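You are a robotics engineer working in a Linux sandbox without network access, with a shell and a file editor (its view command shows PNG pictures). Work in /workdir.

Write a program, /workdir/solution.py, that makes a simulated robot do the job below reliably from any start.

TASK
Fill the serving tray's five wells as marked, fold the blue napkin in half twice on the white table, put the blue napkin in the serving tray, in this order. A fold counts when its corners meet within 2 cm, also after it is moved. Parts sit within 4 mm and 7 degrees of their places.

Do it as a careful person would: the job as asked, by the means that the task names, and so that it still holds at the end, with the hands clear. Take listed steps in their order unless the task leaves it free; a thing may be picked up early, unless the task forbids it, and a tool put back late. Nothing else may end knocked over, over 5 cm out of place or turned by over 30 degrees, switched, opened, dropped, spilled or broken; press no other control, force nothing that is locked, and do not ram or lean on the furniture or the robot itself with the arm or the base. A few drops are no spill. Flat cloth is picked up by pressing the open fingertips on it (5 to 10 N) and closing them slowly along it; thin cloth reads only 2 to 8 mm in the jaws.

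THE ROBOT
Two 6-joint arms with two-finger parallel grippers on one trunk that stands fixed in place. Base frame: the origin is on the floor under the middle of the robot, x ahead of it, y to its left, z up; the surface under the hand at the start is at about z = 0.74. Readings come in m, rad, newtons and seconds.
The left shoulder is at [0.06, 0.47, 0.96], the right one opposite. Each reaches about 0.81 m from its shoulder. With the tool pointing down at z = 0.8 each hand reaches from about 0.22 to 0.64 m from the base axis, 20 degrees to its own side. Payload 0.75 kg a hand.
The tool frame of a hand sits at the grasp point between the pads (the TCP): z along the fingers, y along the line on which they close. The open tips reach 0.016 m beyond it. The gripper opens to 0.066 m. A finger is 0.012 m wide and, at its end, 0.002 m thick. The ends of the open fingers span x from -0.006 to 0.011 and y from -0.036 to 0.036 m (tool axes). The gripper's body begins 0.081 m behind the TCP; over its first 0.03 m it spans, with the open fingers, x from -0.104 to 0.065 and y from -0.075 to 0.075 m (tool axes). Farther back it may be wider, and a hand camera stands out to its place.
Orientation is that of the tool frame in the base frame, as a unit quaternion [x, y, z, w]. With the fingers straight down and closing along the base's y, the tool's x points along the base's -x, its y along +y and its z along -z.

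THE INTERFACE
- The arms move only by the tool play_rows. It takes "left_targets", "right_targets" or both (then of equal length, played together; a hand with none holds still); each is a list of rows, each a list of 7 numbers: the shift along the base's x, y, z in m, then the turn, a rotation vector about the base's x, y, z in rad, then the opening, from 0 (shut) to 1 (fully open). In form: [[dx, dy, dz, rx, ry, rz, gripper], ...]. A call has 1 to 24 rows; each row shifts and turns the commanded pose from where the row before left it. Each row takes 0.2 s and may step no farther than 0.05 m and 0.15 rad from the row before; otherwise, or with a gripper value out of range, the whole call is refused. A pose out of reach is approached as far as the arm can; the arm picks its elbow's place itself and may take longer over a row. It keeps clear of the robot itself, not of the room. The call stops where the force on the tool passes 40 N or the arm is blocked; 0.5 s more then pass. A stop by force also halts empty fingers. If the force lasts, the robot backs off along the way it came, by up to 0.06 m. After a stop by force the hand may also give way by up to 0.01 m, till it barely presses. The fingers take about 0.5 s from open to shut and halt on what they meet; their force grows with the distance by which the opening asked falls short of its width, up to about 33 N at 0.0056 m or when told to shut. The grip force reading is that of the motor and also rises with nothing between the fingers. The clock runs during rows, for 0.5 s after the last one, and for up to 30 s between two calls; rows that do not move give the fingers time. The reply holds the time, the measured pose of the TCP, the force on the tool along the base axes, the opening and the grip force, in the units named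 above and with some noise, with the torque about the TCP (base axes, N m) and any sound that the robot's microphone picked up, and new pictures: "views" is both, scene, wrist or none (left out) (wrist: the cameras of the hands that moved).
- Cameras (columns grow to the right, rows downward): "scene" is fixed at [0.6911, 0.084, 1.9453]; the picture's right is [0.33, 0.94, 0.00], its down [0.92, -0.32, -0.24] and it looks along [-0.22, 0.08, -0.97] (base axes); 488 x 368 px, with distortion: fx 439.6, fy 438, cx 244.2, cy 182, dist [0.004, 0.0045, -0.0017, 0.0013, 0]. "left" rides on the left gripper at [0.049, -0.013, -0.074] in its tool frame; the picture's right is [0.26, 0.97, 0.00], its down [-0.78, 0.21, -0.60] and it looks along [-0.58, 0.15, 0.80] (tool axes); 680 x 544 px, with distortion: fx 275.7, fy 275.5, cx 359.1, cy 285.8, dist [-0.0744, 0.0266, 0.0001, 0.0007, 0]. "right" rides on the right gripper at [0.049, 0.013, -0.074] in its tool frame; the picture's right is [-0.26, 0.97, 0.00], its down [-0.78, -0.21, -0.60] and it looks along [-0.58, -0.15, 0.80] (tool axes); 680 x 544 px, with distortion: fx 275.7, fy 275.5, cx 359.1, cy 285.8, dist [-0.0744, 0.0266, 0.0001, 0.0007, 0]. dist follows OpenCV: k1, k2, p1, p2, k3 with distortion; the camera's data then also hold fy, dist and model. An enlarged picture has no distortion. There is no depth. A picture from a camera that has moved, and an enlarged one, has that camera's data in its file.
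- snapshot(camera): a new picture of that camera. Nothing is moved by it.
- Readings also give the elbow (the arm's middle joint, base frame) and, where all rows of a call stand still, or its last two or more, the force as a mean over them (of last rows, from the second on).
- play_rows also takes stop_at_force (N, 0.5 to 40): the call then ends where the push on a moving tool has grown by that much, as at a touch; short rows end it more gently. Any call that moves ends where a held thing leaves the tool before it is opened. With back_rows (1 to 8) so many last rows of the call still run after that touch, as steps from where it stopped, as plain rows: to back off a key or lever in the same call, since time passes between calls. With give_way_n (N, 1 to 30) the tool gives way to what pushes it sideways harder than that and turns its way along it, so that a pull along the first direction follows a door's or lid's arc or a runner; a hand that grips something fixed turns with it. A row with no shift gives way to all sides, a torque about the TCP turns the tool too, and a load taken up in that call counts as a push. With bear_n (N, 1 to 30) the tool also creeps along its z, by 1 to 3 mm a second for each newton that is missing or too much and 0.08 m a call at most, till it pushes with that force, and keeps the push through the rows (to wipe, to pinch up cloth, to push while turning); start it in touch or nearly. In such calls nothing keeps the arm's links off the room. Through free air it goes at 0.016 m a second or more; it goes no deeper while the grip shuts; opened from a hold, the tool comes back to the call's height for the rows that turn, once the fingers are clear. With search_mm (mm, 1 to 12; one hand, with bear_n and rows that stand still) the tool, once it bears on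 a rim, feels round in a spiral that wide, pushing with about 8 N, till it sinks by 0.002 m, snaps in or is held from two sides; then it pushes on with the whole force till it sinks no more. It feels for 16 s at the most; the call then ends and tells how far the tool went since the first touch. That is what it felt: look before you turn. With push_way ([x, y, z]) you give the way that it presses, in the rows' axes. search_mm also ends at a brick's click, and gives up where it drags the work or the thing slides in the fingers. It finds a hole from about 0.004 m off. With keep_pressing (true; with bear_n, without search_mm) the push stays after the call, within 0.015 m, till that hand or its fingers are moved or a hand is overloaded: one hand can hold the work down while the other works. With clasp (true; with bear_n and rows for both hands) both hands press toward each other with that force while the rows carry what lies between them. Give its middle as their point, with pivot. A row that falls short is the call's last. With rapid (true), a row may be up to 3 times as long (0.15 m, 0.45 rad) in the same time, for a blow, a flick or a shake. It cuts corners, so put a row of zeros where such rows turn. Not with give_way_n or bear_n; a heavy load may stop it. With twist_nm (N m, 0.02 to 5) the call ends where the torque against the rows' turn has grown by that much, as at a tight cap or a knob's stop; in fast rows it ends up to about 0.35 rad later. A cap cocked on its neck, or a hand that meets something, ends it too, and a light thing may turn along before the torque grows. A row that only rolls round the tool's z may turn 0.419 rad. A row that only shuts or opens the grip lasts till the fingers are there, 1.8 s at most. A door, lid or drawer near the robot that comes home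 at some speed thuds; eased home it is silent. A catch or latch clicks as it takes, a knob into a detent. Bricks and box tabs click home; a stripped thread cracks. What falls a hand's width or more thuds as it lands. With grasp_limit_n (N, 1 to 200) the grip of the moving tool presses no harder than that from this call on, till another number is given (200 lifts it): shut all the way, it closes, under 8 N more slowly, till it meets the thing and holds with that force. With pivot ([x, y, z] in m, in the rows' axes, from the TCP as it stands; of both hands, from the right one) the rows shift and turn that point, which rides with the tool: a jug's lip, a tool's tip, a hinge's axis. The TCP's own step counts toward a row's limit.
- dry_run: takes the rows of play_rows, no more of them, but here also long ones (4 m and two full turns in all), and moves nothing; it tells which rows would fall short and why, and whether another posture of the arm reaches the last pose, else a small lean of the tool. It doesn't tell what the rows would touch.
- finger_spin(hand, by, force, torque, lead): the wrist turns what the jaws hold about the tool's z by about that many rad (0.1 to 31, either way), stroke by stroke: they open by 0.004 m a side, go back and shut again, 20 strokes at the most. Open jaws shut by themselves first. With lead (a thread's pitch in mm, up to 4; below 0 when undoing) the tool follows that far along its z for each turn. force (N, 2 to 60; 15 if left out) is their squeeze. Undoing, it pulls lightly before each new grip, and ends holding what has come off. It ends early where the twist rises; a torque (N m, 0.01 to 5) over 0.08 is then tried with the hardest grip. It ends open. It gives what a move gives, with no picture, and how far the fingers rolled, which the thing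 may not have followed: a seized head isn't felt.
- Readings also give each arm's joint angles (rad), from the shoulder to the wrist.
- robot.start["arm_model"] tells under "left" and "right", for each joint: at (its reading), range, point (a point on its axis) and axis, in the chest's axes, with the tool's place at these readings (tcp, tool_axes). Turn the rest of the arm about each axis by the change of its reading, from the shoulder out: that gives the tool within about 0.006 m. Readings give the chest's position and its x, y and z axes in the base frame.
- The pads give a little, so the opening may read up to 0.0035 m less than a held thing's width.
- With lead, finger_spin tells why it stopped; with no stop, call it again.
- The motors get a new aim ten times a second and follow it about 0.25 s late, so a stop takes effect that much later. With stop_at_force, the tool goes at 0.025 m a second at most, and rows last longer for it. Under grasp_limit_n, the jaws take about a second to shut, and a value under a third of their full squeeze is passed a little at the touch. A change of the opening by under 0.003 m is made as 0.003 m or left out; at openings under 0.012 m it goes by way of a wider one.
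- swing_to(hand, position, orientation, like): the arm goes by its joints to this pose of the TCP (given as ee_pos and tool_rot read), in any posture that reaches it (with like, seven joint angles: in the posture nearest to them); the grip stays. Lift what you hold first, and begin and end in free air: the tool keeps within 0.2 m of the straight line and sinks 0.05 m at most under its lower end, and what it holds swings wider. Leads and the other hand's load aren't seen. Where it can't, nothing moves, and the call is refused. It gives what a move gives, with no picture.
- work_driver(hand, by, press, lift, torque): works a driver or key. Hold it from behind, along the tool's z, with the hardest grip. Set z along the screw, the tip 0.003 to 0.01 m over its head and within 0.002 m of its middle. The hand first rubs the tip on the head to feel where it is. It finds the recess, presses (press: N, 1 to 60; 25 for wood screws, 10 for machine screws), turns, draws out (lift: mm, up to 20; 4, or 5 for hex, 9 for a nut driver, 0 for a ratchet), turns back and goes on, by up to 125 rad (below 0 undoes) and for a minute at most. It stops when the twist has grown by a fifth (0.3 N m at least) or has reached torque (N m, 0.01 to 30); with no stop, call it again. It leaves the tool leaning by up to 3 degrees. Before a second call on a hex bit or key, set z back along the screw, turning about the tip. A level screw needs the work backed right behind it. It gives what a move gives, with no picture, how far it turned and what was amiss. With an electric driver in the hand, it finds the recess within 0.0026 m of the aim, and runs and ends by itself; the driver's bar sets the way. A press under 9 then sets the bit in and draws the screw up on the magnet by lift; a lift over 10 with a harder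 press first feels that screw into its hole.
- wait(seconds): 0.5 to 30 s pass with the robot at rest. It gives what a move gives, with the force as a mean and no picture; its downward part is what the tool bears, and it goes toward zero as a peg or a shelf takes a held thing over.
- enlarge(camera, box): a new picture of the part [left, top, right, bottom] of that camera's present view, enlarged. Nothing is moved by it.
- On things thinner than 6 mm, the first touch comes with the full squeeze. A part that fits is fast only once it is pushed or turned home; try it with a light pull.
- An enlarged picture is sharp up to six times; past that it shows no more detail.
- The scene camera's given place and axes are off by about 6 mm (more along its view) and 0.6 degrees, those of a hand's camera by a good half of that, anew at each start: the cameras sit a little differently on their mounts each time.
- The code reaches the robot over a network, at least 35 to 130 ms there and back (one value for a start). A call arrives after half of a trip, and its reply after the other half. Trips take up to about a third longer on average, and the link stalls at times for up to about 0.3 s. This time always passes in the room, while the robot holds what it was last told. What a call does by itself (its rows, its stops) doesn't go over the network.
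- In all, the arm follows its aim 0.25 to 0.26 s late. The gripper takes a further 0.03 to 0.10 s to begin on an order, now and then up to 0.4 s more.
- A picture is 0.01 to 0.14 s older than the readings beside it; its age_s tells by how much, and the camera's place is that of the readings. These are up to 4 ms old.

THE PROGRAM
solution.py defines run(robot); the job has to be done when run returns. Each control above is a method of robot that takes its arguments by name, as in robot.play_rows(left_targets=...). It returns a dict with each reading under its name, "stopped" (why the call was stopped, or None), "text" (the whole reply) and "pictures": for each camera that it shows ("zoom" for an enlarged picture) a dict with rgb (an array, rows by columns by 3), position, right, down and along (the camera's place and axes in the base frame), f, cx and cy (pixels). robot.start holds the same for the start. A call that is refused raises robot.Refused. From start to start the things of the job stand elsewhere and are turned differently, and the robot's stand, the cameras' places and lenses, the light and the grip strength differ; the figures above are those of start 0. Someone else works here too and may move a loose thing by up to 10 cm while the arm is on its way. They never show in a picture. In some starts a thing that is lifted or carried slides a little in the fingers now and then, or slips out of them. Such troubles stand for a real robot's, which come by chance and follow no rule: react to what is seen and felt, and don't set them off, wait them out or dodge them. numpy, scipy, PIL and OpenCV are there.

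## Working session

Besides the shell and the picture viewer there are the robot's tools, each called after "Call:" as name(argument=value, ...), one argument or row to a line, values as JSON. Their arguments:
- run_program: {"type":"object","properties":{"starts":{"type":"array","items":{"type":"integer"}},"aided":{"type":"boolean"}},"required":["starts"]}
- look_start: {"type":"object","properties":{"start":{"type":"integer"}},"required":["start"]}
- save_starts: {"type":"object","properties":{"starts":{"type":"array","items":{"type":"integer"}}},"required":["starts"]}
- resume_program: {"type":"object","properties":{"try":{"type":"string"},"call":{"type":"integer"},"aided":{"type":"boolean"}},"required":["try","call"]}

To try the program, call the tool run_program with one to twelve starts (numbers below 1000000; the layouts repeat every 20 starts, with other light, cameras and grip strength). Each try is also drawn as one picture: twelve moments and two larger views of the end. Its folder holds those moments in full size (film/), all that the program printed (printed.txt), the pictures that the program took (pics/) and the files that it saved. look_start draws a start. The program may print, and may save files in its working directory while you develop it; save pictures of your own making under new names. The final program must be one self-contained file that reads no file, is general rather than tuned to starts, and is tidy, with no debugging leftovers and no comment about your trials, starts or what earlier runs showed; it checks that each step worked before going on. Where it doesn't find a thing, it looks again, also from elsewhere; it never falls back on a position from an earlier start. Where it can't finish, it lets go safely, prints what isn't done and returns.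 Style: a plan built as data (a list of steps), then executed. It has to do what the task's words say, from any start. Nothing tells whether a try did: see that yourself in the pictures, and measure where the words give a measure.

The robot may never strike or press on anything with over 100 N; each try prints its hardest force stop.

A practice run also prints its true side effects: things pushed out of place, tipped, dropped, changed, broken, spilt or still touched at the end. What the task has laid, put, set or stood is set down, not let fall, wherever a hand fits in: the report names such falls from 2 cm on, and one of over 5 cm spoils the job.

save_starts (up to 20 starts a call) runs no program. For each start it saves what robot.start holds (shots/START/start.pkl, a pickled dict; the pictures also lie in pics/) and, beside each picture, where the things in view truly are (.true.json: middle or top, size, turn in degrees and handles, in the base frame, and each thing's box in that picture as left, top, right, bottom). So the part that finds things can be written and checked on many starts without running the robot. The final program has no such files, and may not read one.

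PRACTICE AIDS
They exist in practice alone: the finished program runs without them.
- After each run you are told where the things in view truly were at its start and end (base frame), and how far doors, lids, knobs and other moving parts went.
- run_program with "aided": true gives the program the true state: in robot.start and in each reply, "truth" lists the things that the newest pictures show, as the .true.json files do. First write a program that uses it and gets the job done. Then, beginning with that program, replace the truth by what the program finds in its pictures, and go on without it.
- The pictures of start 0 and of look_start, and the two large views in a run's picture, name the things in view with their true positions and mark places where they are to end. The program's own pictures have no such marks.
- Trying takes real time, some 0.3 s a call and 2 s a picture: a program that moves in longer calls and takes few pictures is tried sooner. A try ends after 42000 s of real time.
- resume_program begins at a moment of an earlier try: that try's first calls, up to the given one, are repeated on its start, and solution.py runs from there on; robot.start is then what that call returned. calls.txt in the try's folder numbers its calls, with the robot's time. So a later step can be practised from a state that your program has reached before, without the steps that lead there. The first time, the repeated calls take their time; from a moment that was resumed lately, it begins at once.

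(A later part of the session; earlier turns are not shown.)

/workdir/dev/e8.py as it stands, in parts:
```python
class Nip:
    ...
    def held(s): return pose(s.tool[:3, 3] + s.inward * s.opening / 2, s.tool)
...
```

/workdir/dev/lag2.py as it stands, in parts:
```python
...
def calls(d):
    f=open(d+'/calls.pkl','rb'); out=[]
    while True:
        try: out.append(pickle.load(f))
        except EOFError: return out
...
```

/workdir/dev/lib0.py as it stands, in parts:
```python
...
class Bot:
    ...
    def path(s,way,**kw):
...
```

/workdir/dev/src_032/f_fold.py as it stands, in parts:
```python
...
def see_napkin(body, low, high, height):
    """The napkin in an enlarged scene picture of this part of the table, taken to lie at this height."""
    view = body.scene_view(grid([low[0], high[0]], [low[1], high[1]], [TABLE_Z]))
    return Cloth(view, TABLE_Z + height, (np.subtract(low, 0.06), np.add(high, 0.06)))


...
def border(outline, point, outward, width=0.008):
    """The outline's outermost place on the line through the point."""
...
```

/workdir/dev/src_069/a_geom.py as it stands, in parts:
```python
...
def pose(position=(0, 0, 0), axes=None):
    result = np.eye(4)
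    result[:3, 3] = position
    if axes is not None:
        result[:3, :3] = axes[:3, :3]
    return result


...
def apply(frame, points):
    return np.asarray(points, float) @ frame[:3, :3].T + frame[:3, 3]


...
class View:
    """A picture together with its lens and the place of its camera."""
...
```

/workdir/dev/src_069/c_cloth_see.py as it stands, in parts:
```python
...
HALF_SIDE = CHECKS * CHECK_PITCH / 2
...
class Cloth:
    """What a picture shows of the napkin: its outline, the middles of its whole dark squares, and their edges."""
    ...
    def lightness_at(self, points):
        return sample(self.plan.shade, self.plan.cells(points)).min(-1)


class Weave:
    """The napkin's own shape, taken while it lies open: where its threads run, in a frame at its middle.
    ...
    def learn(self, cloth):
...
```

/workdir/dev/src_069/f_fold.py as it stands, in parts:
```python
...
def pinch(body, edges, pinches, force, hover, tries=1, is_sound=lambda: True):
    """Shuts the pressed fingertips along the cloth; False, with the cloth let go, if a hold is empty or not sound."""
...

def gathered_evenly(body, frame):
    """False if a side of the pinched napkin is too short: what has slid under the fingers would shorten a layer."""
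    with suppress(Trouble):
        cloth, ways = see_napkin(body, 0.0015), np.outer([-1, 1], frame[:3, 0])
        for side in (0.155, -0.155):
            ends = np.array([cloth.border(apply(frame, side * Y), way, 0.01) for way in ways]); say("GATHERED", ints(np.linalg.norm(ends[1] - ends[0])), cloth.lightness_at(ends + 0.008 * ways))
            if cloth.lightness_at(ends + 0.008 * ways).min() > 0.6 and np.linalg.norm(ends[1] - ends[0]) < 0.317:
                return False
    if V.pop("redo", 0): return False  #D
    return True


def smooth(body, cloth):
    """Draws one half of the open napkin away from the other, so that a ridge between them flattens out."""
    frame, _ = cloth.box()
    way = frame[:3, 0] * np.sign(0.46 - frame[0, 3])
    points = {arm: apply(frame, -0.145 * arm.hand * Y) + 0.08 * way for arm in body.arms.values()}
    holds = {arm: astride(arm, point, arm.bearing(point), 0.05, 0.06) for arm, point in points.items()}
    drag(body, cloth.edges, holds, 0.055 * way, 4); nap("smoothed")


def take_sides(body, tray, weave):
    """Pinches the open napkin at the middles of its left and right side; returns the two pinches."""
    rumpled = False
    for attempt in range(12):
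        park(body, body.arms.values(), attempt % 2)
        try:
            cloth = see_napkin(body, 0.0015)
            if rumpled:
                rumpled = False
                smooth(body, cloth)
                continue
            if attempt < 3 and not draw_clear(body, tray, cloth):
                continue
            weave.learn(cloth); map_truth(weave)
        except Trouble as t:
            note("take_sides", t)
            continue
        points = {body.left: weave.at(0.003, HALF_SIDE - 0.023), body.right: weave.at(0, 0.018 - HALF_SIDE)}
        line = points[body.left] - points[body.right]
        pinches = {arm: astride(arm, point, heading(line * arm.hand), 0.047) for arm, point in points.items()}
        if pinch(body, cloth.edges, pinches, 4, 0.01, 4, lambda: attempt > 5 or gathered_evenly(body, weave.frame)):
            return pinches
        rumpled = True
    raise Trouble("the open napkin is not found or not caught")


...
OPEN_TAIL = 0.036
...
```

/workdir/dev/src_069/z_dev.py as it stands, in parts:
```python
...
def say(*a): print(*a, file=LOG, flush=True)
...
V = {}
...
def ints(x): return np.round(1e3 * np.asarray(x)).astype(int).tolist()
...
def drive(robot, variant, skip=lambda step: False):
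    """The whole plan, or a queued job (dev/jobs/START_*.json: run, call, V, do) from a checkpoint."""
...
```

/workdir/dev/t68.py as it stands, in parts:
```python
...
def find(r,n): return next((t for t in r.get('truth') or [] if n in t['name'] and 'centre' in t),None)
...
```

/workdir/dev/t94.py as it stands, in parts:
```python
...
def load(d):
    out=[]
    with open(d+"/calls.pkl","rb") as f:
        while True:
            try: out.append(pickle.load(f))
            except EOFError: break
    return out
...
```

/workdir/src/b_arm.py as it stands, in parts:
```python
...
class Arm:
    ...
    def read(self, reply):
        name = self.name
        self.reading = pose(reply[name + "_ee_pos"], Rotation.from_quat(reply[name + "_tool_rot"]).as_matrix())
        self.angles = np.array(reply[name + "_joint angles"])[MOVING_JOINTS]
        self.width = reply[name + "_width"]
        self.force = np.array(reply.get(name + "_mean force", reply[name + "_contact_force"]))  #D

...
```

```bash
cd /workdir && sed -n 550,850p solution.py
```

```text
class Body:
    """The robot: moves its arms to true poses and takes its pictures."""

    def __init__(self, robot):
        self.robot = robot
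        self.arms = {name: Arm(name, robot.start) for name in HANDS}
        self.left, self.right = self.arms["left"], self.arms["right"]
        self.overview = View(robot.start["pictures"]["scene"])
        self.scene_shift = np.zeros(3)
        self.pictures = {}
        for arm in self.arms.values():
            arm.view(robot.start["pictures"][arm.name])

    def play(self, ways, openings=None, **options):
        """Plays a list of readings for each arm, a row each; returns why the arms stopped early, if they did.

        An arm's opening is one number, reached gradually, or a list with one for each row. Where an arm falls a
        little short of a row, the remaining rows are played all the same.
        """
        count = max(len(way) for way in ways.values())
        plans = {}
        for arm, way in ways.items():
            opening = (openings or {}).get(arm, arm.opening)
            widths = opening if np.ndim(opening) else np.linspace(arm.opening, opening, count + 1)[1:]
            plans[arm] = list(zip(way + way[-1:] * (count - len(way)), widths))
        done = 0
        while done < count:
            last = min(done + 24, count)
            parts = {arm: arm.rows(plan[done:last], "bear_n" in options) for arm, plan in plans.items()}
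            reply = self.robot.play_rows(**{arm.name + "_targets": rows for arm, (rows, _) in parts.items()},
                                         **{key: options[key] for key in options if last == count or key != "views"})
            short = re.search(r"out of reach.*?row (\d+)", reply["text"])
            played = int(short.group(1)) if short else last - done
            done += played
            self.pictures = reply["pictures"]
            for arm in self.arms.values():
                arm.read(reply)
            for arm, plan in plans.items():
                (arm.aim, arm.opening), arm.command = plan[done - 1], parts[arm][1][played - 1]
            astray = max(np.linalg.norm(gap(arm.reading, arm.aim)[:3]) for arm in plans)
            for arm in plans:
                if reply["stopped"] or "bear_n" in options or f"{arm.name} hand out of" in reply["text"]:
                    arm.restart(arm.reading)
            if reply["stopped"]:
                return reply["stopped"]
            if short and astray > 0.04:
                raise Trouble("a pose is out of the arm's reach")
        return None

    def move(self, goals, openings=None, step=0.04, rest=0, **options):
        """Moves each arm through its true pose or list of them; the arms start together."""
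        ways = {arm: arm.route(goal if isinstance(goal, list) else [goal], step) for arm, goal in goals.items()}
        return self.play({arm: way + way[-1:] * rest for arm, way in ways.items()}, openings, **options)

    def glide(self, arm, tools, step, **options):
        """Moves through true poses near the straight wrist, in more rows where the joints have to turn fast."""
        coarse = [arm.aim] + arm.route(tools, step)
        changes = abs(np.diff([arm.angles_for(tool) for tool in coarse], axis=0)).max(1)
        way = [between(start, end, share) for start, end, change in zip(coarse, coarse[1:], changes)
               for share in np.linspace(0, 1, int(min(5, change // 0.22 + 1)) + 1)[1:]]
        stopped = self.play({arm: way + way[-1:]}, **options)
        arm.correct()
        return stopped

    def swing(self, arm, reading, wrist):
        """Goes by the joints to a reading, with the wrist bent down (1) or up (-1); by stages if that is refused."""
        start, end = arm.angles, arm.angles_for(reading, wrist)
        try:
            self.swing_joints(arm, end)
        except self.robot.Refused:
            for angles in np.linspace(start, end, 4)[1:]:
                self.swing_joints(arm, angles)
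        if arm.angles[4] * wrist < 0:
            raise Trouble("the wrist did not turn over")

    def swing_joints(self, arm, angles):
        arm.senses = np.clip(arm.senses + (angles - arm.angles) / 0.001, -1, 1)
        reading = arm.kinematics(angles)[0]
        command = nudged(reading, arm.lead(angles))
        reply = self.robot.swing_to(hand=arm.name, position=command[:3, 3].tolist(),
                                    orientation=Rotation.from_matrix(command[:3, :3]).as_quat().tolist(),
                                    like=np.insert(angles, 2, 0.0).tolist())
        self.pictures = {}
        arm.read(reply)
        arm.aim = reading
        arm.restart(arm.reading if reply["stopped"] else command)
        if reply["stopped"]:
            raise Trouble(f"an arm was stopped on its way ({reply['stopped']})")

    def grip(self, openings, rows=1, **options):
        return self.play({arm: [arm.aim] * rows for arm in openings}, openings, **options)

    def travel(self, goals, openings=None, **options):
        """Moves through free air and notes how far each arm fell short."""
        stopped = self.move(goals, openings, rest=1, **options)
        if stopped:
            raise Trouble(f"an arm was stopped on its way ({stopped})")
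        for arm in goals:
            arm.correct()

    def ease(self, arm, point, target, step=0.006, **options):
        """Brings a point of the tool's frame to a target near by, with the shoulder's lift and the wrist alone.

        The tool tilts a little, but no stiff joint has to turn back against its friction.
        """
        angles, start, shift = arm.angles_for(arm.aim), apply(arm.aim, point), target - apply(arm.aim_tool, point)
        shares = np.linspace(0, 1, int(np.linalg.norm(shift) / step) + 2)[1:]
        way = [arm.bring(angles, [1, 3, 4], point, start + share * shift) for share in shares]
        stopped = self.play({arm: way + way[-1:]}, **options)
        arm.correct()
        return stopped

    def hand_view(self, arm):
        """What the hand camera shows now."""
        if arm.name not in self.pictures:
            self.pictures.update(self.robot.snapshot(camera=arm.name)["pictures"])
        return arm.view(self.pictures[arm.name])

    def scene_view(self, points=None):
        """A new picture from the scene camera, enlarged round the points if there are any."""
        if points is None:
            view = View(self.robot.snapshot(camera="scene")["pictures"]["scene"])
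        else:
            pixels = self.overview.project(points)
            low = np.clip(pixels.min(0), 0, self.overview.size - 20)
            high = np.clip(pixels.max(0), low + 20, self.overview.size)
            view = View(self.robot.enlarge(camera="scene", box=[int(v) for v in (*low, *high)])["pictures"]["zoom"])
        view.camera[:3, 3] += self.scene_shift
        return view


# ---------------------------------------------------------------- seeing the napkin

CHECK_LOOK = (0.85, 0.52, 0.17, 0.25)
CHECK_PITCH, STRIPE, CHECKS = 0.0603, 0.0133, 6
HALF_SIDE = CHECKS * CHECK_PITCH / 2
WORK_AREA = ((0.16, -0.42), (0.86, 0.62))


class Map:
    """A picture redrawn as seen from straight above, on a level plane; rows run along x and columns along y."""

    def __init__(self, view, low, high, height, cell=0.001):
        self.low, self.cell, self.height = np.array(low[:2], float), cell, height
        axes = [np.arange(a, b, cell) for a, b in zip(low[:2], high[:2])]
        self.points = grid(*axes, [height]).reshape(len(axes[0]), len(axes[1]), 3)
        pixels = view.project(self.points)
        self.seen = view.sees(pixels, 0)
        self.rgb = view.colour(pixels, 0.5) * self.seen[..., None]
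        bright = self.rgb[self.seen] if self.seen.any() else np.ones((1, 3))
        self.white = np.median(bright[bright.min(1) >= np.percentile(bright.min(1), 85)], 0)
        self.shade = self.rgb / np.maximum(self.white, 1)

    def place(self, columns_rows):
        cells = np.asarray(columns_rows, float).reshape(-1, 2)[:, ::-1]
        return np.c_[self.low + cells * self.cell, np.full(len(cells), self.height)]

    def cells(self, points):
        return ((np.asarray(points)[..., :2] - self.low) / self.cell)[..., ::-1]

    def blueness(self):
        red, _, blue = np.moveaxis(self.shade, -1, 0)
        return (blue - red) / (blue + red + 0.1)


def check_edges(plan):
    """The outlines of the napkin's dark squares."""
    dark = plan.blueness() > 0.27
    red = cv2.GaussianBlur(plan.shade[..., 0], (0, 0), 0.8)
    slope = np.stack(np.gradient(cv2.GaussianBlur(red, (0, 0), 1.2))[::-1], -1)
    edges = Edges()
    for outline in cv2.findContours(dark.astype(np.uint8), cv2.RETR_LIST, cv2.CHAIN_APPROX_NONE)[0]:
        if cv2.contourArea(outline) * plan.cell ** 2 < 4e-4:
            continue
        cells = outline[::8, 0].astype(np.float32)
        outward = unit(sample(slope, cells))
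        offsets = np.arange(-4, 4.1, 0.25)
        rise = np.maximum(np.gradient(sample(red, cells[:, None] + outward[:, None] * offsets[:, None]), axis=1), 0)
        weights = np.maximum(rise - 0.5 * rise.max(1, keepdims=True), 0) + 1e-9
        cells = cells + outward * ((weights * offsets).sum(1) / weights.sum(1))[:, None]
        across = np.c_[outward[:, ::-1], np.zeros(len(cells))]
        edges += Edges(plan.place(cells), np.cross(UP, across), [CHECK_LOOK] * len(cells))[rise.sum(1) > 0.2]
    return edges


def flat(point, yaw):
    """A frame on the table."""
    return pose([point[0], point[1], TABLE_Z], turn(UP * yaw))


def on_table(points):
    return points * [1, 1, 0] + UP * TABLE_Z


def rigid_fit(points, places):
    """The level shift and turn that take the points closest to the places."""
    a, b = points - points.mean(0), places - places.mean(0)
    rotation = turn(UP * np.arctan2(np.cross(a, b)[:, 2].sum(), (a * b)[:, :2].sum()))
    return pose(places.mean(0) - rotation @ points.mean(0), rotation)


class Cloth:
    """What a picture shows of the napkin: its outline, the middles of its whole dark squares, and their edges."""

    def __init__(self, view, height, area):
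        self.plan = plan = Map(view, *area, height)
        self.blue = blue = cv2.GaussianBlur(plan.blueness(), (0, 0), 1.0) * (plan.shade[..., 2] > 0.3)
        squares = cv2.morphologyEx((blue > 0.27).astype(np.uint8), cv2.MORPH_OPEN, np.ones((5, 5)))
        near_squares = cv2.dilate(squares, np.ones((45, 45)))
        cloth = cv2.morphologyEx((blue > 0.045) * near_squares, cv2.MORPH_CLOSE, np.ones((5, 5)))
        labels, count = ndimage.label(cv2.morphologyEx(cloth, cv2.MORPH_OPEN, np.ones((3, 3))))
        darks = ndimage.sum(blue > 0.27, labels, np.arange(count + 1))
        if darks[1:].max(initial=0) * plan.cell ** 2 < 0.003:
            raise Trouble("the napkin is not in sight")
        mask = ndimage.binary_fill_holes(labels == 1 + darks[1:].argmax())
        contours, _ = cv2.findContours(mask.astype(np.uint8), cv2.RETR_EXTERNAL, cv2.CHAIN_APPROX_NONE)
        self.outline = plan.place(contours[0])
        self.edges = check_edges(plan)
        red = cv2.GaussianBlur(plan.shade[..., 0], (0, 0), 0.8)
        dark = mask & (red < (np.median(red[mask & (blue > 0.27)]) + np.median(red[mask & (blue < 0.2)])) / 2)
        dark = cv2.morphologyEx(dark.astype(np.uint8), cv2.MORPH_OPEN, np.ones((7, 7)))
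        _, _, stats, middles = cv2.connectedComponentsWithStats(dark)
        sizes = stats[:, cv2.CC_STAT_AREA] * (plan.cell / (CHECK_PITCH - STRIPE)) ** 2
        self.squares = plan.place(middles[(sizes > 0.8) & (sizes < 1.25)])

    def box(self):
        """The frame of the smallest rectangle round the outline, turned by 45 degrees at most, and its sides."""
        corners = cv2.boxPoints(cv2.minAreaRect(self.outline[:, :2].astype(np.float32)))
        frame = flat(corners.mean(0), wrap(4 * heading(corners[1] - corners[0])) / 4)
        return frame, np.ptp(apply(inverse(frame), self.outline), axis=0)[:2]

    def border(self, point, outward, width=0.015):
        """The outline's outermost place on the line through the point."""
        offsets = self.outline - point
        reach = offsets[abs(offsets @ np.cross(UP, outward)) < width] @ outward
        if not len(reach):
            raise Trouble("the napkin's border is hidden")
        return point + outward * np.median(reach[reach > reach.max() - 0.006])

    def blueness_at(self, points):
        return sample(self.blue, self.plan.cells(points))

    def lightness_at(self, points):
        return sample(self.plan.shade, self.plan.cells(points)).min(-1)


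class Weave:
    """The napkin's own shape, taken while it lies open: where its threads run, in a frame at its middle.

    Once it is folded, the frame is that of the layer which was last seen on top.
    """

    def __init__(self):
        self.frame, self.threads, self.squares, self.weights = np.eye(4), None, None, None

    def learn(self, cloth):
        frame, _ = cloth.box()
        if len(cloth.squares) < 30:
            raise Trouble("the napkin is not seen lying open")
        local = apply(inverse(frame), cloth.squares)[:, :2]
        index = np.round((local - (local.min(0) + local.max(0)) / 2) / CHECK_PITCH - 0.5) + 0.5
        self.threads = np.c_[index * CHECK_PITCH, np.zeros(len(index))]
        for axis, way in enumerate(np.eye(3)[:2]):
            beyond = [cloth.squares[index[:, axis] * side > 2] + side * CHECK_PITCH / 2 * frame[:3, axis]
                      for side in (-1, 1)]
            low, high = (np.median(cloth.blueness_at(points)) for points in beyond)
            self.threads += np.sign(low - high) * STRIPE / 2 * way
        self.frame = rigid_fit(self.threads, cloth.squares)
        self.squares = apply(inverse(self.frame), cloth.squares)
        nearness = self.nearness(self.threads)
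        self.weights = np.linalg.solve(nearness + 0.01 * np.eye(len(nearness)), self.squares - self.threads)

    def nearness(self, threads):
        distances = np.linalg.norm(np.reshape(threads, (-1, 1, 3)) - self.threads, axis=2)
        return np.exp(-0.5 * (distances / 0.08) ** 2)

    def at(self, along, across):
        """Where the point lies that is that far from the middle, counted along the threads."""
        threads = np.stack(np.broadcast_arrays(along, across, 0.0), -1)
        return on_table(apply(self.frame, threads + (self.nearness(threads) @ self.weights).reshape(threads.shape)))

    def follow(self, cloth, guess, uppermost):
        """Finds the frame of the part that is uppermost (a test on thread places), from a guess."""
        own = self.squares[uppermost(self.threads)]
        for reach in (0.029, 0.015, 0.006):
            distances = np.linalg.norm(apply(guess, own)[:, None] - cloth.squares, axis=2)
            matched = distances.min(1, initial=1) < reach
            if matched.sum() < max(2, len(own) / 2):
                raise Trouble("the napkin's top layer does not lie flat")
            guess = rigid_fit(own[matched], cloth.squares[distances.argmin(1)[matched]])
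        self.frame = guess


def see_napkin(body, height):
    """The napkin in an enlarged scene picture, taken to lie at this height over the table."""
    outline = Cloth(body.scene_view(), TABLE_Z + height, WORK_AREA).outline[:, :2]
    middle, half = (outline.min(0) + outline.max(0)) / 2, np.maximum(np.ptp(outline, axis=0) / 2 + 0.04, 0.2)
    view = body.scene_view(grid(*np.transpose([middle - half, middle + half]), [TABLE_Z]))
    return Cloth(view, TABLE_Z + height, (middle - half - 0.05, middle + half + 0.05))
```

```bash
cd /workdir && sed -n 262,421p src/f_fold.py | grep -n "say(\|note(\|state(\|spread(\|nap(\|V\b\|0.042\|OPEN_TAIL" | cut -c1-200; cat dev/clean.py; tail -n 12 runs/070_start505/log.txt | cut -c1-200; ls runs/070_start505/pics | tail -8; ls runs/070_start279/pics | tail -8; sed -n 1272,1347p solution.py
```

```text
2:    note("sides", ints(sides[:, 0]))
30:OPEN_TAIL = 0.036
56:    goal = weave.at(HALF_SIDE - 0.042, HALF_SIDE - 0.023) + UP * SCOOP_HEIGHT
57:    state("pinned", arm, low, frame)
63:    state("open", arm, low, frame)
70:    state("slid", arm, goal, frame)
73:    state("round", arm, goal, frame)
78:    state("shut", arm, goal, frame)
90:        state("seen", body.left, weave.at(HALF_SIDE, HALF_SIDE), weave.frame)
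96:            note("test lift", round(1e3 * arm.width, 1))
108:    held = (weave.at(HALF_SIDE, HALF_SIDE) - apply(left.tool, TIP)) @ weave.frame[:3, :3]; note("held", ints(held))
126:        return corner @ pose([-held[0] - 0.001, OPEN_TAIL + back, height])
135:    state("drawn", left, weave.at(HALF_SIDE, -HALF_SIDE), weave.frame); note("yaw", np.degrees(heading(weave.frame[:3, 0])), np.degrees(heading(across)))
136:    holds[right][:2, 3] += [-0.005, depth - OPEN_TAIL - apply(inverse(origin), anchor)[1]]
139:    state("laid", left, weave.at(HALF_SIDE, -HALF_SIDE), weave.frame)
143:    spread("left off", weave.frame)
154:            square = see_napkin(body, floor + 0.007); note("square", ints(square.box()[1]))
"""Builds the clean solution.py from src/ without the development aids."""
import re, glob, sys, json, runpy
DEV = r'(?:note|say|trace|nap|state|spread|map_truth|keep)\(|hands\(body\)'
V = json.load(open("dev/V.json"))
out = []
for path in sorted(glob.glob("src/[a-y]_*.py")):
    for line in open(path).read().split("\n")[:-1]:
        text = line.strip()
        if re.match(rf'(?:for [^:]*: |if [^:]*: )?(?:{DEV})', text) or text.endswith("#D"): continue
        out.append(re.sub(rf'; (?:{DEV}).*$', '', line))
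text = "\n".join(out) + "\n"
text = re.sub(r'V\["(\w+)"\]', lambda m: repr(V[m.group(1)]), text)
text = text.replace("except Trouble as t:", "except Trouble:")
target = sys.argv[1] if len(sys.argv) > 1 else "solution.py"
open(target, "w").write(text)
m = runpy.run_path(target); assert "run" in m
print("clean", len(out), "lines; longest", max(map(len, out)), "; left over:", re.findall(rf'\b(?:{DEV})', text))
    ends [(0.11, 0.45, -97, 90), (0.05, 0.39, 81, 90)]
    ends [(0.2, 0.44, -88, 90), (0.15, 0.35, 92, 90)]
    spotted pepper shaker spot_lying True 0.37 [395.4 352.5 759. ]
    spotted pepper shaker spot_standing False 0.67 [362.1 536.5 814.5]
    ends [(0.87, 0.51, 50, 90), (0.38, 0.51, -130, 90)]
    ends [(0.38, 0.51, -130, 90), (0.87, 0.51, 50, 90)]
    spotted pepper shaker spot_lying False 0.33 [380.9 574.4 785. ]
[142] t=285.4 (936) | l [ 238.6  560.3 1000. ] e[-1.2  0.2  0.1] F[-5. -3. -2.] w39.5 | r [ 240.6 -499.8  999.1] e[ 0.1 -0.1 -0.8] F[0. 0. 1.] w44.1 
    square [183, 182]
SPREAD END 18 [[13, 11, 8], [0, 1, 7], [0, -1, 7], [1, 13, 9]] at [570, 284] top 0.77 0.27
FINAL seated 4 margins [31, 31] [67, 16] sides [183, 182]
TROUBLE a part has left its well
165_scene.json
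165_scene.png
166_zoom.json
166_zoom.png
168_scene.json
168_scene.png
169_zoom.json
169_zoom.png
152_scene.json
152_scene.png
153_zoom.json
153_zoom.png
155_scene.json
155_scene.png
156_zoom.json
156_zoom.png
class Tray:
    """Where the tray stands and where the top of each part is; the parts' frames are kept in the tray's frame."""

    def __init__(self):
        self.frame, self.tops, self.seated, self.mistakes = np.eye(4), {}, set(), []

    def top(self, part):
        return self.frame @ self.tops[part]

    def seat(self, part):
        """Where the part's top is when it stands in its well."""
        return self.frame @ pose([part.well_x, WELL_Y, WELL_FLOOR + part.height])

    def is_seated(self, view, part):
        top, match = refine_top(view, part, self.seat(part), np.eye(6)[:2], 0.006)
        astray = np.linalg.norm(gap(self.seat(part), top)[:2])
        if part in self.seated:
            return match > FAINT_MATCH and astray < 0.0055
        return match + tint_match(view, part, top, np.zeros((1, 6)))[0] > FAIR_MATCH and astray < 0.004

    def put(self, part, top):
        self.tops[part] = inverse(self.frame) @ top

    def survey(self, body):
        """Finds the tray and its parts from above, with the arms parked elsewhere if something is missing."""
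        for place in range(2):
            park(body, body.arms.values(), place)
            rough = spot_tray(body.scene_view())
            view = body.scene_view(apply(rough, np.c_[CORNER_SIGNS * (TRAY_HALF + 0.04), np.zeros(4)]))
            found = fit_tray(view, rough)
            if found is None:
                continue
            self.frame, shift = found
            body.scene_shift += shift
            view.camera[:3, 3] += shift
            tops = {part: self.seat(part) for part in PARTS if self.is_seated(view, part)}
            self.seated = set(tops)
            for part in PARTS:
                top = None if part in tops else spot_part(view, part, self.frame, tops, self.mistakes)
                if top is not None:
                    tops[part] = top
            self.tops = {part: inverse(self.frame) @ top for part, top in tops.items()}
            if len(tops) == len(PARTS):
                break
        if not self.tops:
            raise Trouble("the tray and its parts are not in sight")
        return view

    def edges_from(self, eye):
        return tray_edges(apply(inverse(self.frame), eye)).moved(self.frame)

    def look(self, body, arm, loose=0.001):
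        """The hand camera's picture, placed by the tray's edges in it; None if they are not where they should be."""
        view = body.hand_view(arm)
        for part in self.tops:
            ends = [apply(self.top(part), part.radius * ring(12) - UP * depth) for depth in (0, part.height)]
            cv2.fillConvexPoly(view.hidden, cv2.convexHull(view.project(np.concatenate(ends)).astype(np.int32)), 1)
        for slide in (loose, 0.004):
            moved = arm.take_bearings(view, self.edges_from, slide)
            if moved is not None:
                self.frame = moved @ self.frame
                return body.hand_view(arm)
        return None

    def clearance(self, points, apart=None):
        """How near these points come to the tray and the parts other than apart."""
        local = apply(inverse(self.frame), points)
        distances = [box_distance(local, TRAY_BOXES)]
        for part, top in self.tops.items():
            if part != apart:
                x, y, z = apply(inverse(top), local).T
                beyond = np.c_[np.hypot(x, y) - part.radius, z, -z - part.height]
                distances.append(np.linalg.norm(np.maximum(beyond, 0), axis=1).min())
        return min(distances)
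```

```bash
cd /workdir && python3 - <<'E'
from PIL import Image
a=Image.open('runs/070_start505/pics/166_zoom.png'); b=Image.open('runs/070_start279/pics/153_zoom.png')
print(a.size,b.size)
h=560
ims=[i.resize((int(i.width*h/i.height),h)) for i in (a,b)]
o=Image.new('RGB',(sum(i.width for i in ims),h)); x=0
for i in ims: o.paste(i,(x,0)); x+=i.width
o.save('dev/t.png')
E
grep -n "UPRIGHT\|tilt" runs/070_start505/log.txt | cut -c1-160 | tail -5; python3 - <<'E'
import pickle
f=open('/workdir/runs/070_start505/calls.pkl','rb'); L=[]
while True:
    try: L.append(pickle.load(f))
    except EOFError: break
for t in L[-3][2].get('truth',[]):
    if 'shaker' in t['name'] or 'tray' in t['name']: print({k:v for k,v in t.items() if k in('name','middle','tilt','top','turn')})
E
```

```text
(488, 372) (488, 372)
{'name': 'serving tray', 'tilt': 0}
{'name': 'white salt shaker', 'tilt': 0}
{'name': 'black pepper shaker', 'tilt': 0}
{'name': 'serving tray', 'top': [0.517, 0.386, 0.746]}
```

View /workdir/dev/t.png

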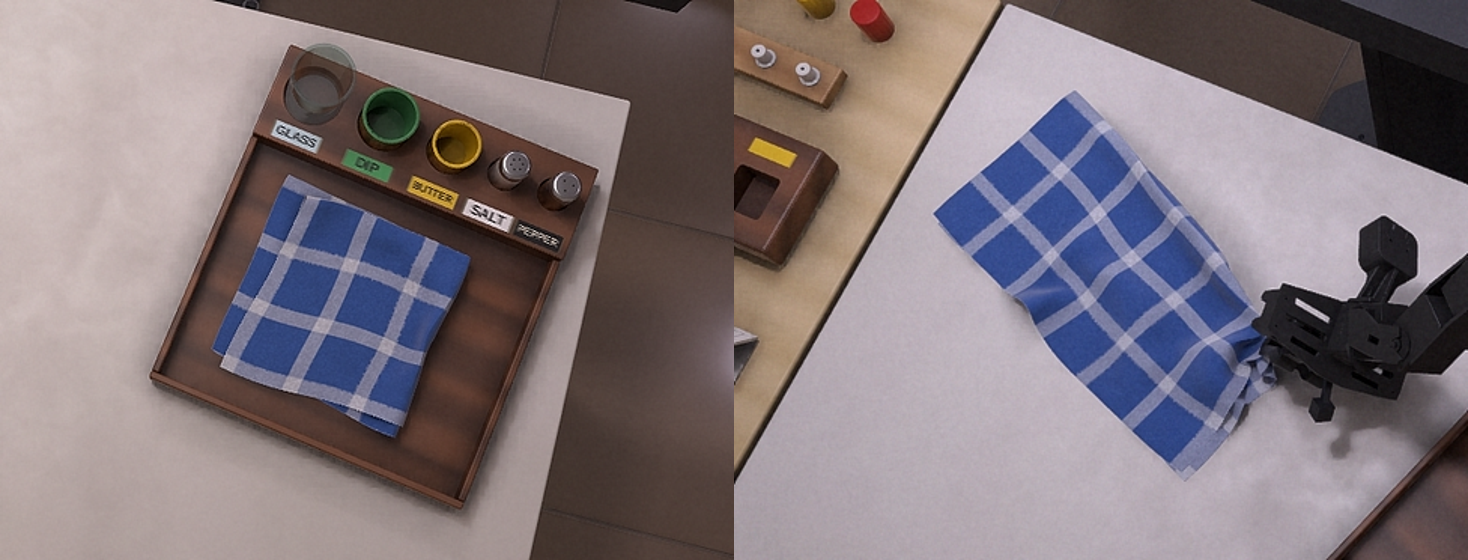

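```bash
cd /workdir && cat > dev/t104.py <<'E'
import re,glob,ast,sys,os,numpy as np
rows=[]
for d in sorted(glob.glob('/workdir/runs/*_start*')):
    run=d.split('/')[-1][:3]
    if not run.isdigit() or int(run)<int(sys.argv[1]) or not os.path.exists(d+'/log.txt'): continue
    t=open(d+'/log.txt').read()
    if 'JOB' in t or 'STEP fold the napkin in half' not in t: continue
    t=t[t.find('STEP fold the napkin in half'):]; t=t[:t.find('STEP take the folded')]
    f1=re.findall(r'SPREAD fold1 \d+ (\[\[.*?\]\])',t)
    ms=list(re.finditer(r'closed left .*WIDTH (\S+)\n.*closed right .*WIDTH (\S+)\n\s+NAPKIN closed .* d02 d13 (\d+) (\d+).*\n((?:GATHERED.*\n)*)',t))
    for i,m in enumerate(ms):
        c=ast.literal_eval(f1[-1]) if f1 and i==len(ms)-1 else None
        rows.append((int(m.group(3)),f"{d.split('/')[-1].replace('_start',' '):7s} w {m.group(1)} {m.group(2)} d03 {m.group(3)} d12 {m.group(4)} {m.group(5).replace('GATHERED','').replace(chr(10),' ')} {c and (c[0][:2],c[3][:2],c[1][:2])}"))
rows.sort(); print(len(rows), np.percentile([r[0] for r in rows],[5,25,50,75,95]))
for r in rows[:16]+rows[16::10]: print(r[1])
E
python3 dev/t104.py 54; grep -n "pressed" runs/070_start279/log.txt | head -8; grep -n "spotted pepper\|spotted salt\|seated" runs/070_start505/log.txt | tail -8; ls runs/070_start279/pics | sed -n '/^12[0-9]/,/^14[0-9]/p' | grep png | tr '\n' ' '; sed -n 98,104p runs/070_start279/calls.txt | cut -c1-150
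```

```text
111 [318.  320.  321.  322.  323.5]
054 147 w 2.2 1.9 d03 296 d12 323  ([-5, 369], [-7, 359], [1, 6])
070 279 w 1.8 1.9 d03 296 d12 320  83 [0.2 0.9]  319 [1.  0.9]  ([-11, 368], [-9, 358], [2, 5])
067 241 w 6.2 3.2 d03 317 d12 318  320 [1.  0.9]  322 [1.  0.9]  ([-25, 373], [-8, 354], [-1, 11])
054 136 w 1.9 2.3 d03 318 d12 322  ([3, 369], [-9, 365], [0, 2])
057 217 w 2.0 1.9 d03 318 d12 322  [362, 361] [38, 34]  ([6, 367], [-10, 361], [1, 2])
058 234 w 1.9 2.2 d03 318 d12 321  325 [0.9 0.9]  326 [1.  0.9]  ([11, 369], [-4, 364], [0, 2])
070 276 w 2.0 1.7 d03 318 d12 321  324 [1.  0.9]  327 [1.  0.9]  ([1, 367], [-11, 362], [1, 3])
057 213 w 2.3 2.3 d03 319 d12 320  [355, 353] [32, 29]  ([3, 369], [-8, 363], [0, 3])
057 214 w 1.6 1.9 d03 319 d12 321  [364, 363] [208, 38]  None
057 216 w 1.8 3.0 d03 319 d12 321  [353, 355] [27, 28]  ([7, 367], [-11, 366], [-1, 2])
057 220 w 2.3 2.0 d03 319 d12 323  [364, 368] [37, 38]  ([2, 370], [-14, 365], [1, 3])
057 226 w 1.6 1.9 d03 319 d12 322  [361, 364] [36, 36]  ([2, 363], [-23, 356], [0, 0])
058 236 w 1.9 4.1 d03 319 d12 323  151 [0.1 0.9]  326 [1.  0.9]  ([4, 366], [-10, 363], [0, 2])
058 239 w 1.6 1.8 d03 319 d12 321  323 [0.9 0.9]  324 [1.  0.9]  ([2, 367], [-8, 362], [0, 3])
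067 243 w 2.0 1.8 d03 319 d12 322  325 [1.  0.9]  327 [1.  0.9]  ([-30, 373], [-11, 355], [0, 11])
068 255 w 2.5 1.8 d03 319 d12 322  327 [1.  0.9]  306 [0.2 0.9]  ([3, 368], [-14, 364], [1, 2])
068 262 w 1.9 1.9 d03 319 d12 322  324 [1.  0.9]  325 [1.  0.9]  ([3, 366], [-10, 362], [0, 2])
067 253 w 2.0 2.0 d03 320 d12 321  111 [0.3 0.9]  327 [1.  0.9]  ([-31, 373], [-8, 355], [0, 11])
054 131 w 2.0 1.9 d03 321 d12 321  ([5, 364], [-7, 360], [0, 2])
057 222 w 1.9 2.3 d03 321 d12 322  [364, 364] [37, 38]  None
059 81  w 1.7 1.7 d03 321 d12 320  325 [1.  0.9]  326 [1.  0.9]  ([4, 367], [-6, 364], [0, 2])
054 133 w 1.9 3.5 d03 322 d12 320  ([4, 368], [-9, 362], [1, 2])
058 228 w 2.0 2.8 d03 322 d12 307  326 [1.  0.9]  314 [1.  0.9]  None
067 244 w 1.9 1.9 d03 322 d12 321  328 [1.  0.9]  326 [1.1 0.9]  ([4, 368], [-10, 363], [1, 3])
056 206 w 2.5 4.7 d03 323 d12 301  ([-8, 374], [-14, 361], [5, 6])
057 215 w 1.8 2.3 d03 324 d12 305  [354, 350] [246, 44]  None
318:    pressed left [ 2.  -1.7  2.8] [-0.4 -0.4  0.1]
319:    pressed right [-4.4 -3.6  0.8] [-0.4  0.7 -0.1]
323:    pressed left [-2.7 -3.4  2.6] [-0.  -0.2 -0.4]
324:    pressed right [1.4 0.  0.4] [-0.1 -0.2  0.2]
328:    pressed left [1.9 2.2 2.5] [ 0.1 -0.   0.2]
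354:    pressed right [-1.9 -2.9  2.1] [-0.4  0.5 -0.3]
367:    seated? salt shaker 0.62 [ 1.9 -4.2]
368:    seated? pepper shaker 0.71 [ 2.5 -6.4]
369:    seated? juice glass 0.54 [1.  0.3]
370:    spotted pepper shaker spot_standing True 0.34 [592.1 440.2 799.5]
373:    spotted pepper shaker spot_lying True 0.37 [395.4 352.5 759. ]
374:    spotted pepper shaker spot_standing False 0.67 [362.1 536.5 814.5]
377:    spotted pepper shaker spot_lying False 0.33 [380.9 574.4 785. ]
381:FINAL seated 4 margins [31, 31] [67, 16] sides [183, 182]
120_left.png 120_right.png 123_left.png 124_left.png 124_right.png 126_scene.png 127_zoom.png 129_left.png 129_right.png 132_left.png 132_right.png 137_scene.png 138_zoom.png 98 199.1 s play_rows
99 200.4 s play_rows
100 202.8 s play_rows
101 207.8 s play_rows
102 207.9 s snapshot
103 208.2 s enlarge
104 209.5 s play_rows
```

```bash
cd /workdir && cat > dev/t105.py <<'E'
import re,glob,ast,sys,os,pickle,numpy as np
rows=[]
for d in sorted(glob.glob('/workdir/runs/*_start*')):
    run=d.split('/')[-1][:3]
    if not run.isdigit() or int(run)<int(sys.argv[1]) or not os.path.exists(d+'/calls.pkl') or not os.path.exists(d+'/log.txt'): continue
    t=open(d+'/log.txt').read()
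    if 'JOB' in t: continue
    f=open(d+'/calls.pkl','rb'); prev=None
    f1=re.findall(r'SPREAD fold1 \d+ (\[\[.*?\]\])',t); c1=ast.literal_eval(f1[-1]) if f1 else None
    while True:
        try: n,k,r=pickle.load(f)
        except EOFError: break
        c=next((np.array(x['own_corners']) for x in r.get('truth') or [] if x['name']=='blue napkin'),None)
        if c is None: continue
        if n=='play_rows' and 'bear_n' in k and 'left_targets' in k and 'right_targets' in k and k['left_targets'][-1][6]==0 and prev is not None:
            w=prev[3]-prev[0]; w/=np.linalg.norm(w); s=np.round(1e3*((c-prev)@w)*[1,1,-1,-1]).astype(int)
            rows.append((s.max(),f"{d.split('/')[-1].replace('_start',' '):7s} left near/far {s[0]} {s[3]} right {s[1]} {s[2]}  f1 {c1 and (c1[0][:2],c1[3][:2],c1[1][:2])}"))
        prev=c
rows.sort(); print(len(rows), np.percentile([r[0] for r in rows],[5,25,50,75,95]))
for r in rows[:-18:12]+rows[-18:]: print(r[1])
E
python3 dev/t105.py 54
```

```text
111 [18. 19. 20. 22. 28.]
057 216 left near/far 14 13 right 15 12  f1 ([7, 367], [-11, 366], [-1, 2])
054 131 left near/far 19 18 right 19 17  f1 ([5, 364], [-7, 360], [0, 2])
059 347 left near/far 16 19 right 19 18  f1 ([7, 368], [-10, 365], [0, 2])
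056 203 left near/far 19 20 right 20 17  f1 ([3, 368], [-10, 364], [-1, 2])
058 235 left near/far 18 20 right 16 19  f1 ([0, 367], [-21, 361], [1, 2])
068 263 left near/far 18 13 right 16 20  f1 ([5, 365], [-13, 362], [1, 2])
067 240 left near/far 11 21 right 16 19  f1 ([2, 365], [-11, 361], [0, 2])
059 267 left near/far 17 19 right 22 14  f1 ([3, 367], [-10, 364], [1, 2])
067 243 left near/far 23 15 right 20 16  f1 ([-30, 373], [-11, 355], [0, 11])
070 276 left near/far 21 19 right 23 15  f1 ([1, 367], [-11, 362], [1, 3])
070 501 left near/far 23 12 right 19 18  f1 ([2, 368], [-7, 363], [0, 3])
067 248 left near/far 24 12 right 20 18  f1 ([-32, 374], [-6, 355], [-1, 11])
068 256 left near/far 24 12 right 17 19  f1 ([6, 367], [-8, 364], [0, 1])
070 272 left near/far 24 11 right 19 18  f1 ([5, 367], [-7, 364], [1, 1])
057 219 left near/far 25 11 right 20 13  f1 ([19, 358], [-2, 369], [-10, -4])
057 219 left near/far 18 13 right 22 26  f1 ([19, 358], [-2, 369], [-10, -4])
068 259 left near/far 26 12 right 19 18  f1 ([2, 370], [-11, 365], [0, 3])
068 260 left near/far 26 12 right 14 20  f1 ([1, 368], [-13, 363], [0, 2])
057 215 left near/far 16 14 right 17 27  f1 None
057 222 left near/far 18 13 right 22 27  f1 ([4, 370], [-7, 364], [0, 3])
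057 214 left near/far 17 15 right 29 17  f1 ([6, 369], [-9, 367], [-3, 1])
056 206 left near/far 16 15 right 24 32  f1 ([-8, 374], [-14, 361], [5, 6])
058 228 left near/far 15 18 right 32 15  f1 ([2, 369], [-7, 362], [0, 4])
057 215 left near/far 17 15 right 17 33  f1 None
070 279 left near/far 26 36 right 18 19  f1 ([-11, 368], [-9, 358], [2, 5])
054 147 left near/far 39 21 right 17 17  f1 ([-5, 369], [-7, 359], [1, 6])
```

```bash
cd /workdir && python3 - <<'E'
import re
p='src/f_fold.py'; t=open(p).read()
a=t.index('def gathered_evenly'); b=t.index('def smooth')
t=t[:a]+'''def gathered_evenly(body, before, frame):
    """False if the pinches have drawn in too much: what has slid under the fingers would shorten a layer."""
    with suppress(Trouble):
        after, ways = see_napkin(body, 0.0015), np.outer([-1, 1], frame[:3, 0])
        for middle in apply(frame, np.outer([0.155, -0.155], Y)):
            were, ends = np.array([[cloth.border(middle, way, 0.01) for way in ways] for cloth in (before, after)])
            drawn = np.linalg.norm(ends - were, axis=1)[after.lightness_at(ends + 0.008 * ways) > 0.6]; say("GATHERED", ints(drawn))
            if drawn.max(initial=0) > 0.031 or drawn.sum() > 0.047:
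                return False
    return True


'''+t[b:]
t=t.replace('''        if pinch(body, cloth.edges, pinches, 4, 0.01, 4, lambda: attempt > 5 or gathered_evenly(body, weave.frame)):''','''        if pinch(body, cloth.edges, pinches, 4, 0.01, 4,
                 lambda: attempt > 5 or gathered_evenly(body, cloth, weave.frame)):''')
t=t.replace('HALF_SIDE - 0.042, HALF_SIDE - 0.023','HALF_SIDE - V["gx"], HALF_SIDE - 0.023')
t=t.replace('''corner @ pose([-held[0] - 0.001, OPEN_TAIL + back, height])''','''corner @ pose([-held[0] - V["dx"], OPEN_TAIL + back - V["dy"], height])''')
open(p,'w').write(t)
E
grep -n "gathered_evenly" src/f_fold.py; grep -n "0.0055" src/e_fill.py; cat dev/pic.py | head -20
cat > dev/e30.py <<'E'
def trial(robot): drive(robot, lambda s: {"gx": 0.038, "dx": 0.001, "dy": (0.003, 0.006)[s % 2], "kind": ("dy3", "dy6")[s % 2]})
E
cat src/[a-y]_*.py src/z_dev.py > dev/lib_now.py
cat > dev/t106.py <<'E'
import re,glob,sys,os,pickle,json,numpy as np
from PIL import Image
from multiprocessing import Pool
sys.path.insert(0,'/workdir/dev'); import lib_now as L
def load(p):
    j=json.load(open(p[:-4]+'.json')); j['rgb']=np.array(Image.open(p).convert('RGB')); return L.View(j)
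def one(d):
    zs=sorted(glob.glob(d+'/pics/*_zoom.png'),key=lambda p:int(os.path.basename(p).split('_')[0])); f=open(d+'/calls.pkl','rb'); calls=[]
    while True:
        try: calls.append(pickle.load(f)[:2])
        except EOFError: break
    out=[]
    for i,(n,k) in enumerate(calls[:-2]):
        if n=='play_rows' and 'bear_n' in k and 'left_targets' in k and 'right_targets' in k and k['left_targets'][-1][6]==0 and calls[i+2][0]=='enlarge':
            z=sum(c[0]=='enlarge' for c in calls[:i]); cl=[L.Cloth(load(zs[j]),0.7415,((0.2,-0.4),(0.8,0.3))) for j in (z-1,z)]
            w=L.Weave(); w.learn(cl[0]); log=[]; L.say=lambda *a: log.append(a[1]); L.see_napkin=lambda b,h: cl[1]
            ok=L.gathered_evenly(None,cl[0],w.frame); out.append((max([max(x) for x in log if x],default=0),d.split('/')[-1],ok,log))
    return out
if __name__=='__main__':
    ds=[d for d in sorted(glob.glob('/workdir/runs/0[567]*_start*')) if int(d.split('/')[-1][:3])>=57 and os.path.exists(d+'/calls.pkl') and 'JOB' not in open(d+'/log.txt').read()]
    R=sorted(sum(Pool(4).map(one,ds),[])); print(len(R))
    for r in R[:-14:8]+R[-14:]+[r for r in R[:-14] if not r[2]]: print(r[1:])
E
timeout 550 python3 dev/t106.py
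```

```text
155:def gathered_evenly(body, before, frame):
197:                 lambda: attempt > 5 or gathered_evenly(body, cloth, weave.frame)):
86:            return match > FAINT_MATCH and astray < 0.0055
"""usage: pic.py COLS WIDTH run:starts:kind:indices ...   e.g. 007:3,4:zoom:-1"""
import sys, glob, os, cv2; sys.path.insert(0,'/workdir/dev')
from tile import tile
if os.path.exists('/workdir/dev/t.png'): os.remove('/workdir/dev/t.png')
ims=[]
for a in sys.argv[3:]:
    run,starts,kinds,idx=a.split(':')
    for s in starts.split(','):
      for kind in kinds.split(','):
        d=glob.glob(f'/workdir/runs/{run}_start{s}*')
        d=[x for x in d if x.endswith(f'start{s}')] or d
        fs=sorted(glob.glob(d[0]+f'/pics/*_{kind}.png'))
        for i in (range(len(fs)) if idx=='all' else map(int,idx.split(','))):
            if not -len(fs)<=i<len(fs): continue
            im=cv2.imread(fs[i]); im=cv2.LUT(im,((__import__('numpy').arange(256)/255)**0.8*255).astype('uint8')); cv2.putText(im,f's{s} {os.path.basename(fs[i])[:-4]}',(4,24),0,0.8*im.shape[1]/680,(0,255,255),2,cv2.LINE_AA); ims.append(im)
tile(ims,'/workdir/dev/t.png',int(sys.argv[1]),int(sys.argv[2]))
87
('057_start216', True, [[15, 12], [15, 12]])
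('059_start236', True, [[19], [18, 19]])
('057_start226', True, [[20, 16], [16, 20]])
('059_start227', True, [[20, 17], [20, 17]])
('068_start257', True, [[20, 17], [20, 17]])
('057_start215', True, [[18], [20, 21]])
('070_start273', True, [[21, 17], [19, 19]])
('067_start242', True, [[22], [20, 18]])
('068_start258', True, [[22, 15], [23, 15]])
('067_start241', True, [[25, 18], [21, 19]])
('067_start243', True, [[25, 14], [22, 16]])
('067_start251', True, [[25, 16], [22, 16]])
('070_start275', True, [[25, 15], [21, 18]])
('070_start501', True, [[25, 13], [21, 15]])
('057_start215', True, [[15], [18, 26]])
('057_start219', True, [[18, 14], [21, 26]])
('057_start222', True, [[19, 15], [21, 26]])
('068_start252', True, [[26, 13], [19, 19]])
('068_start256', True, [[27, 13], [19, 18]])
('057_start214', True, [[15], [28, 16]])
('068_start259', True, [[28, 11], [20]])
('058_start228', True, [[19, 16], [30, 14]])
('070_start279', False, [[31]])
('057_start215', False, [[18], [16, 32]])
```

```bash
cd /workdir && sed -i 's/drawn.max(initial=0) > 0.031 or drawn.sum() > 0.047/drawn.max(initial=0) > 0.0295 or drawn.sum() > 0.046/' src/f_fold.py && sed -i 's/astray < 0.0055/astray < 0.008/' src/e_fill.py && dev/build.sh dev/e30.py
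```

```text
built
```

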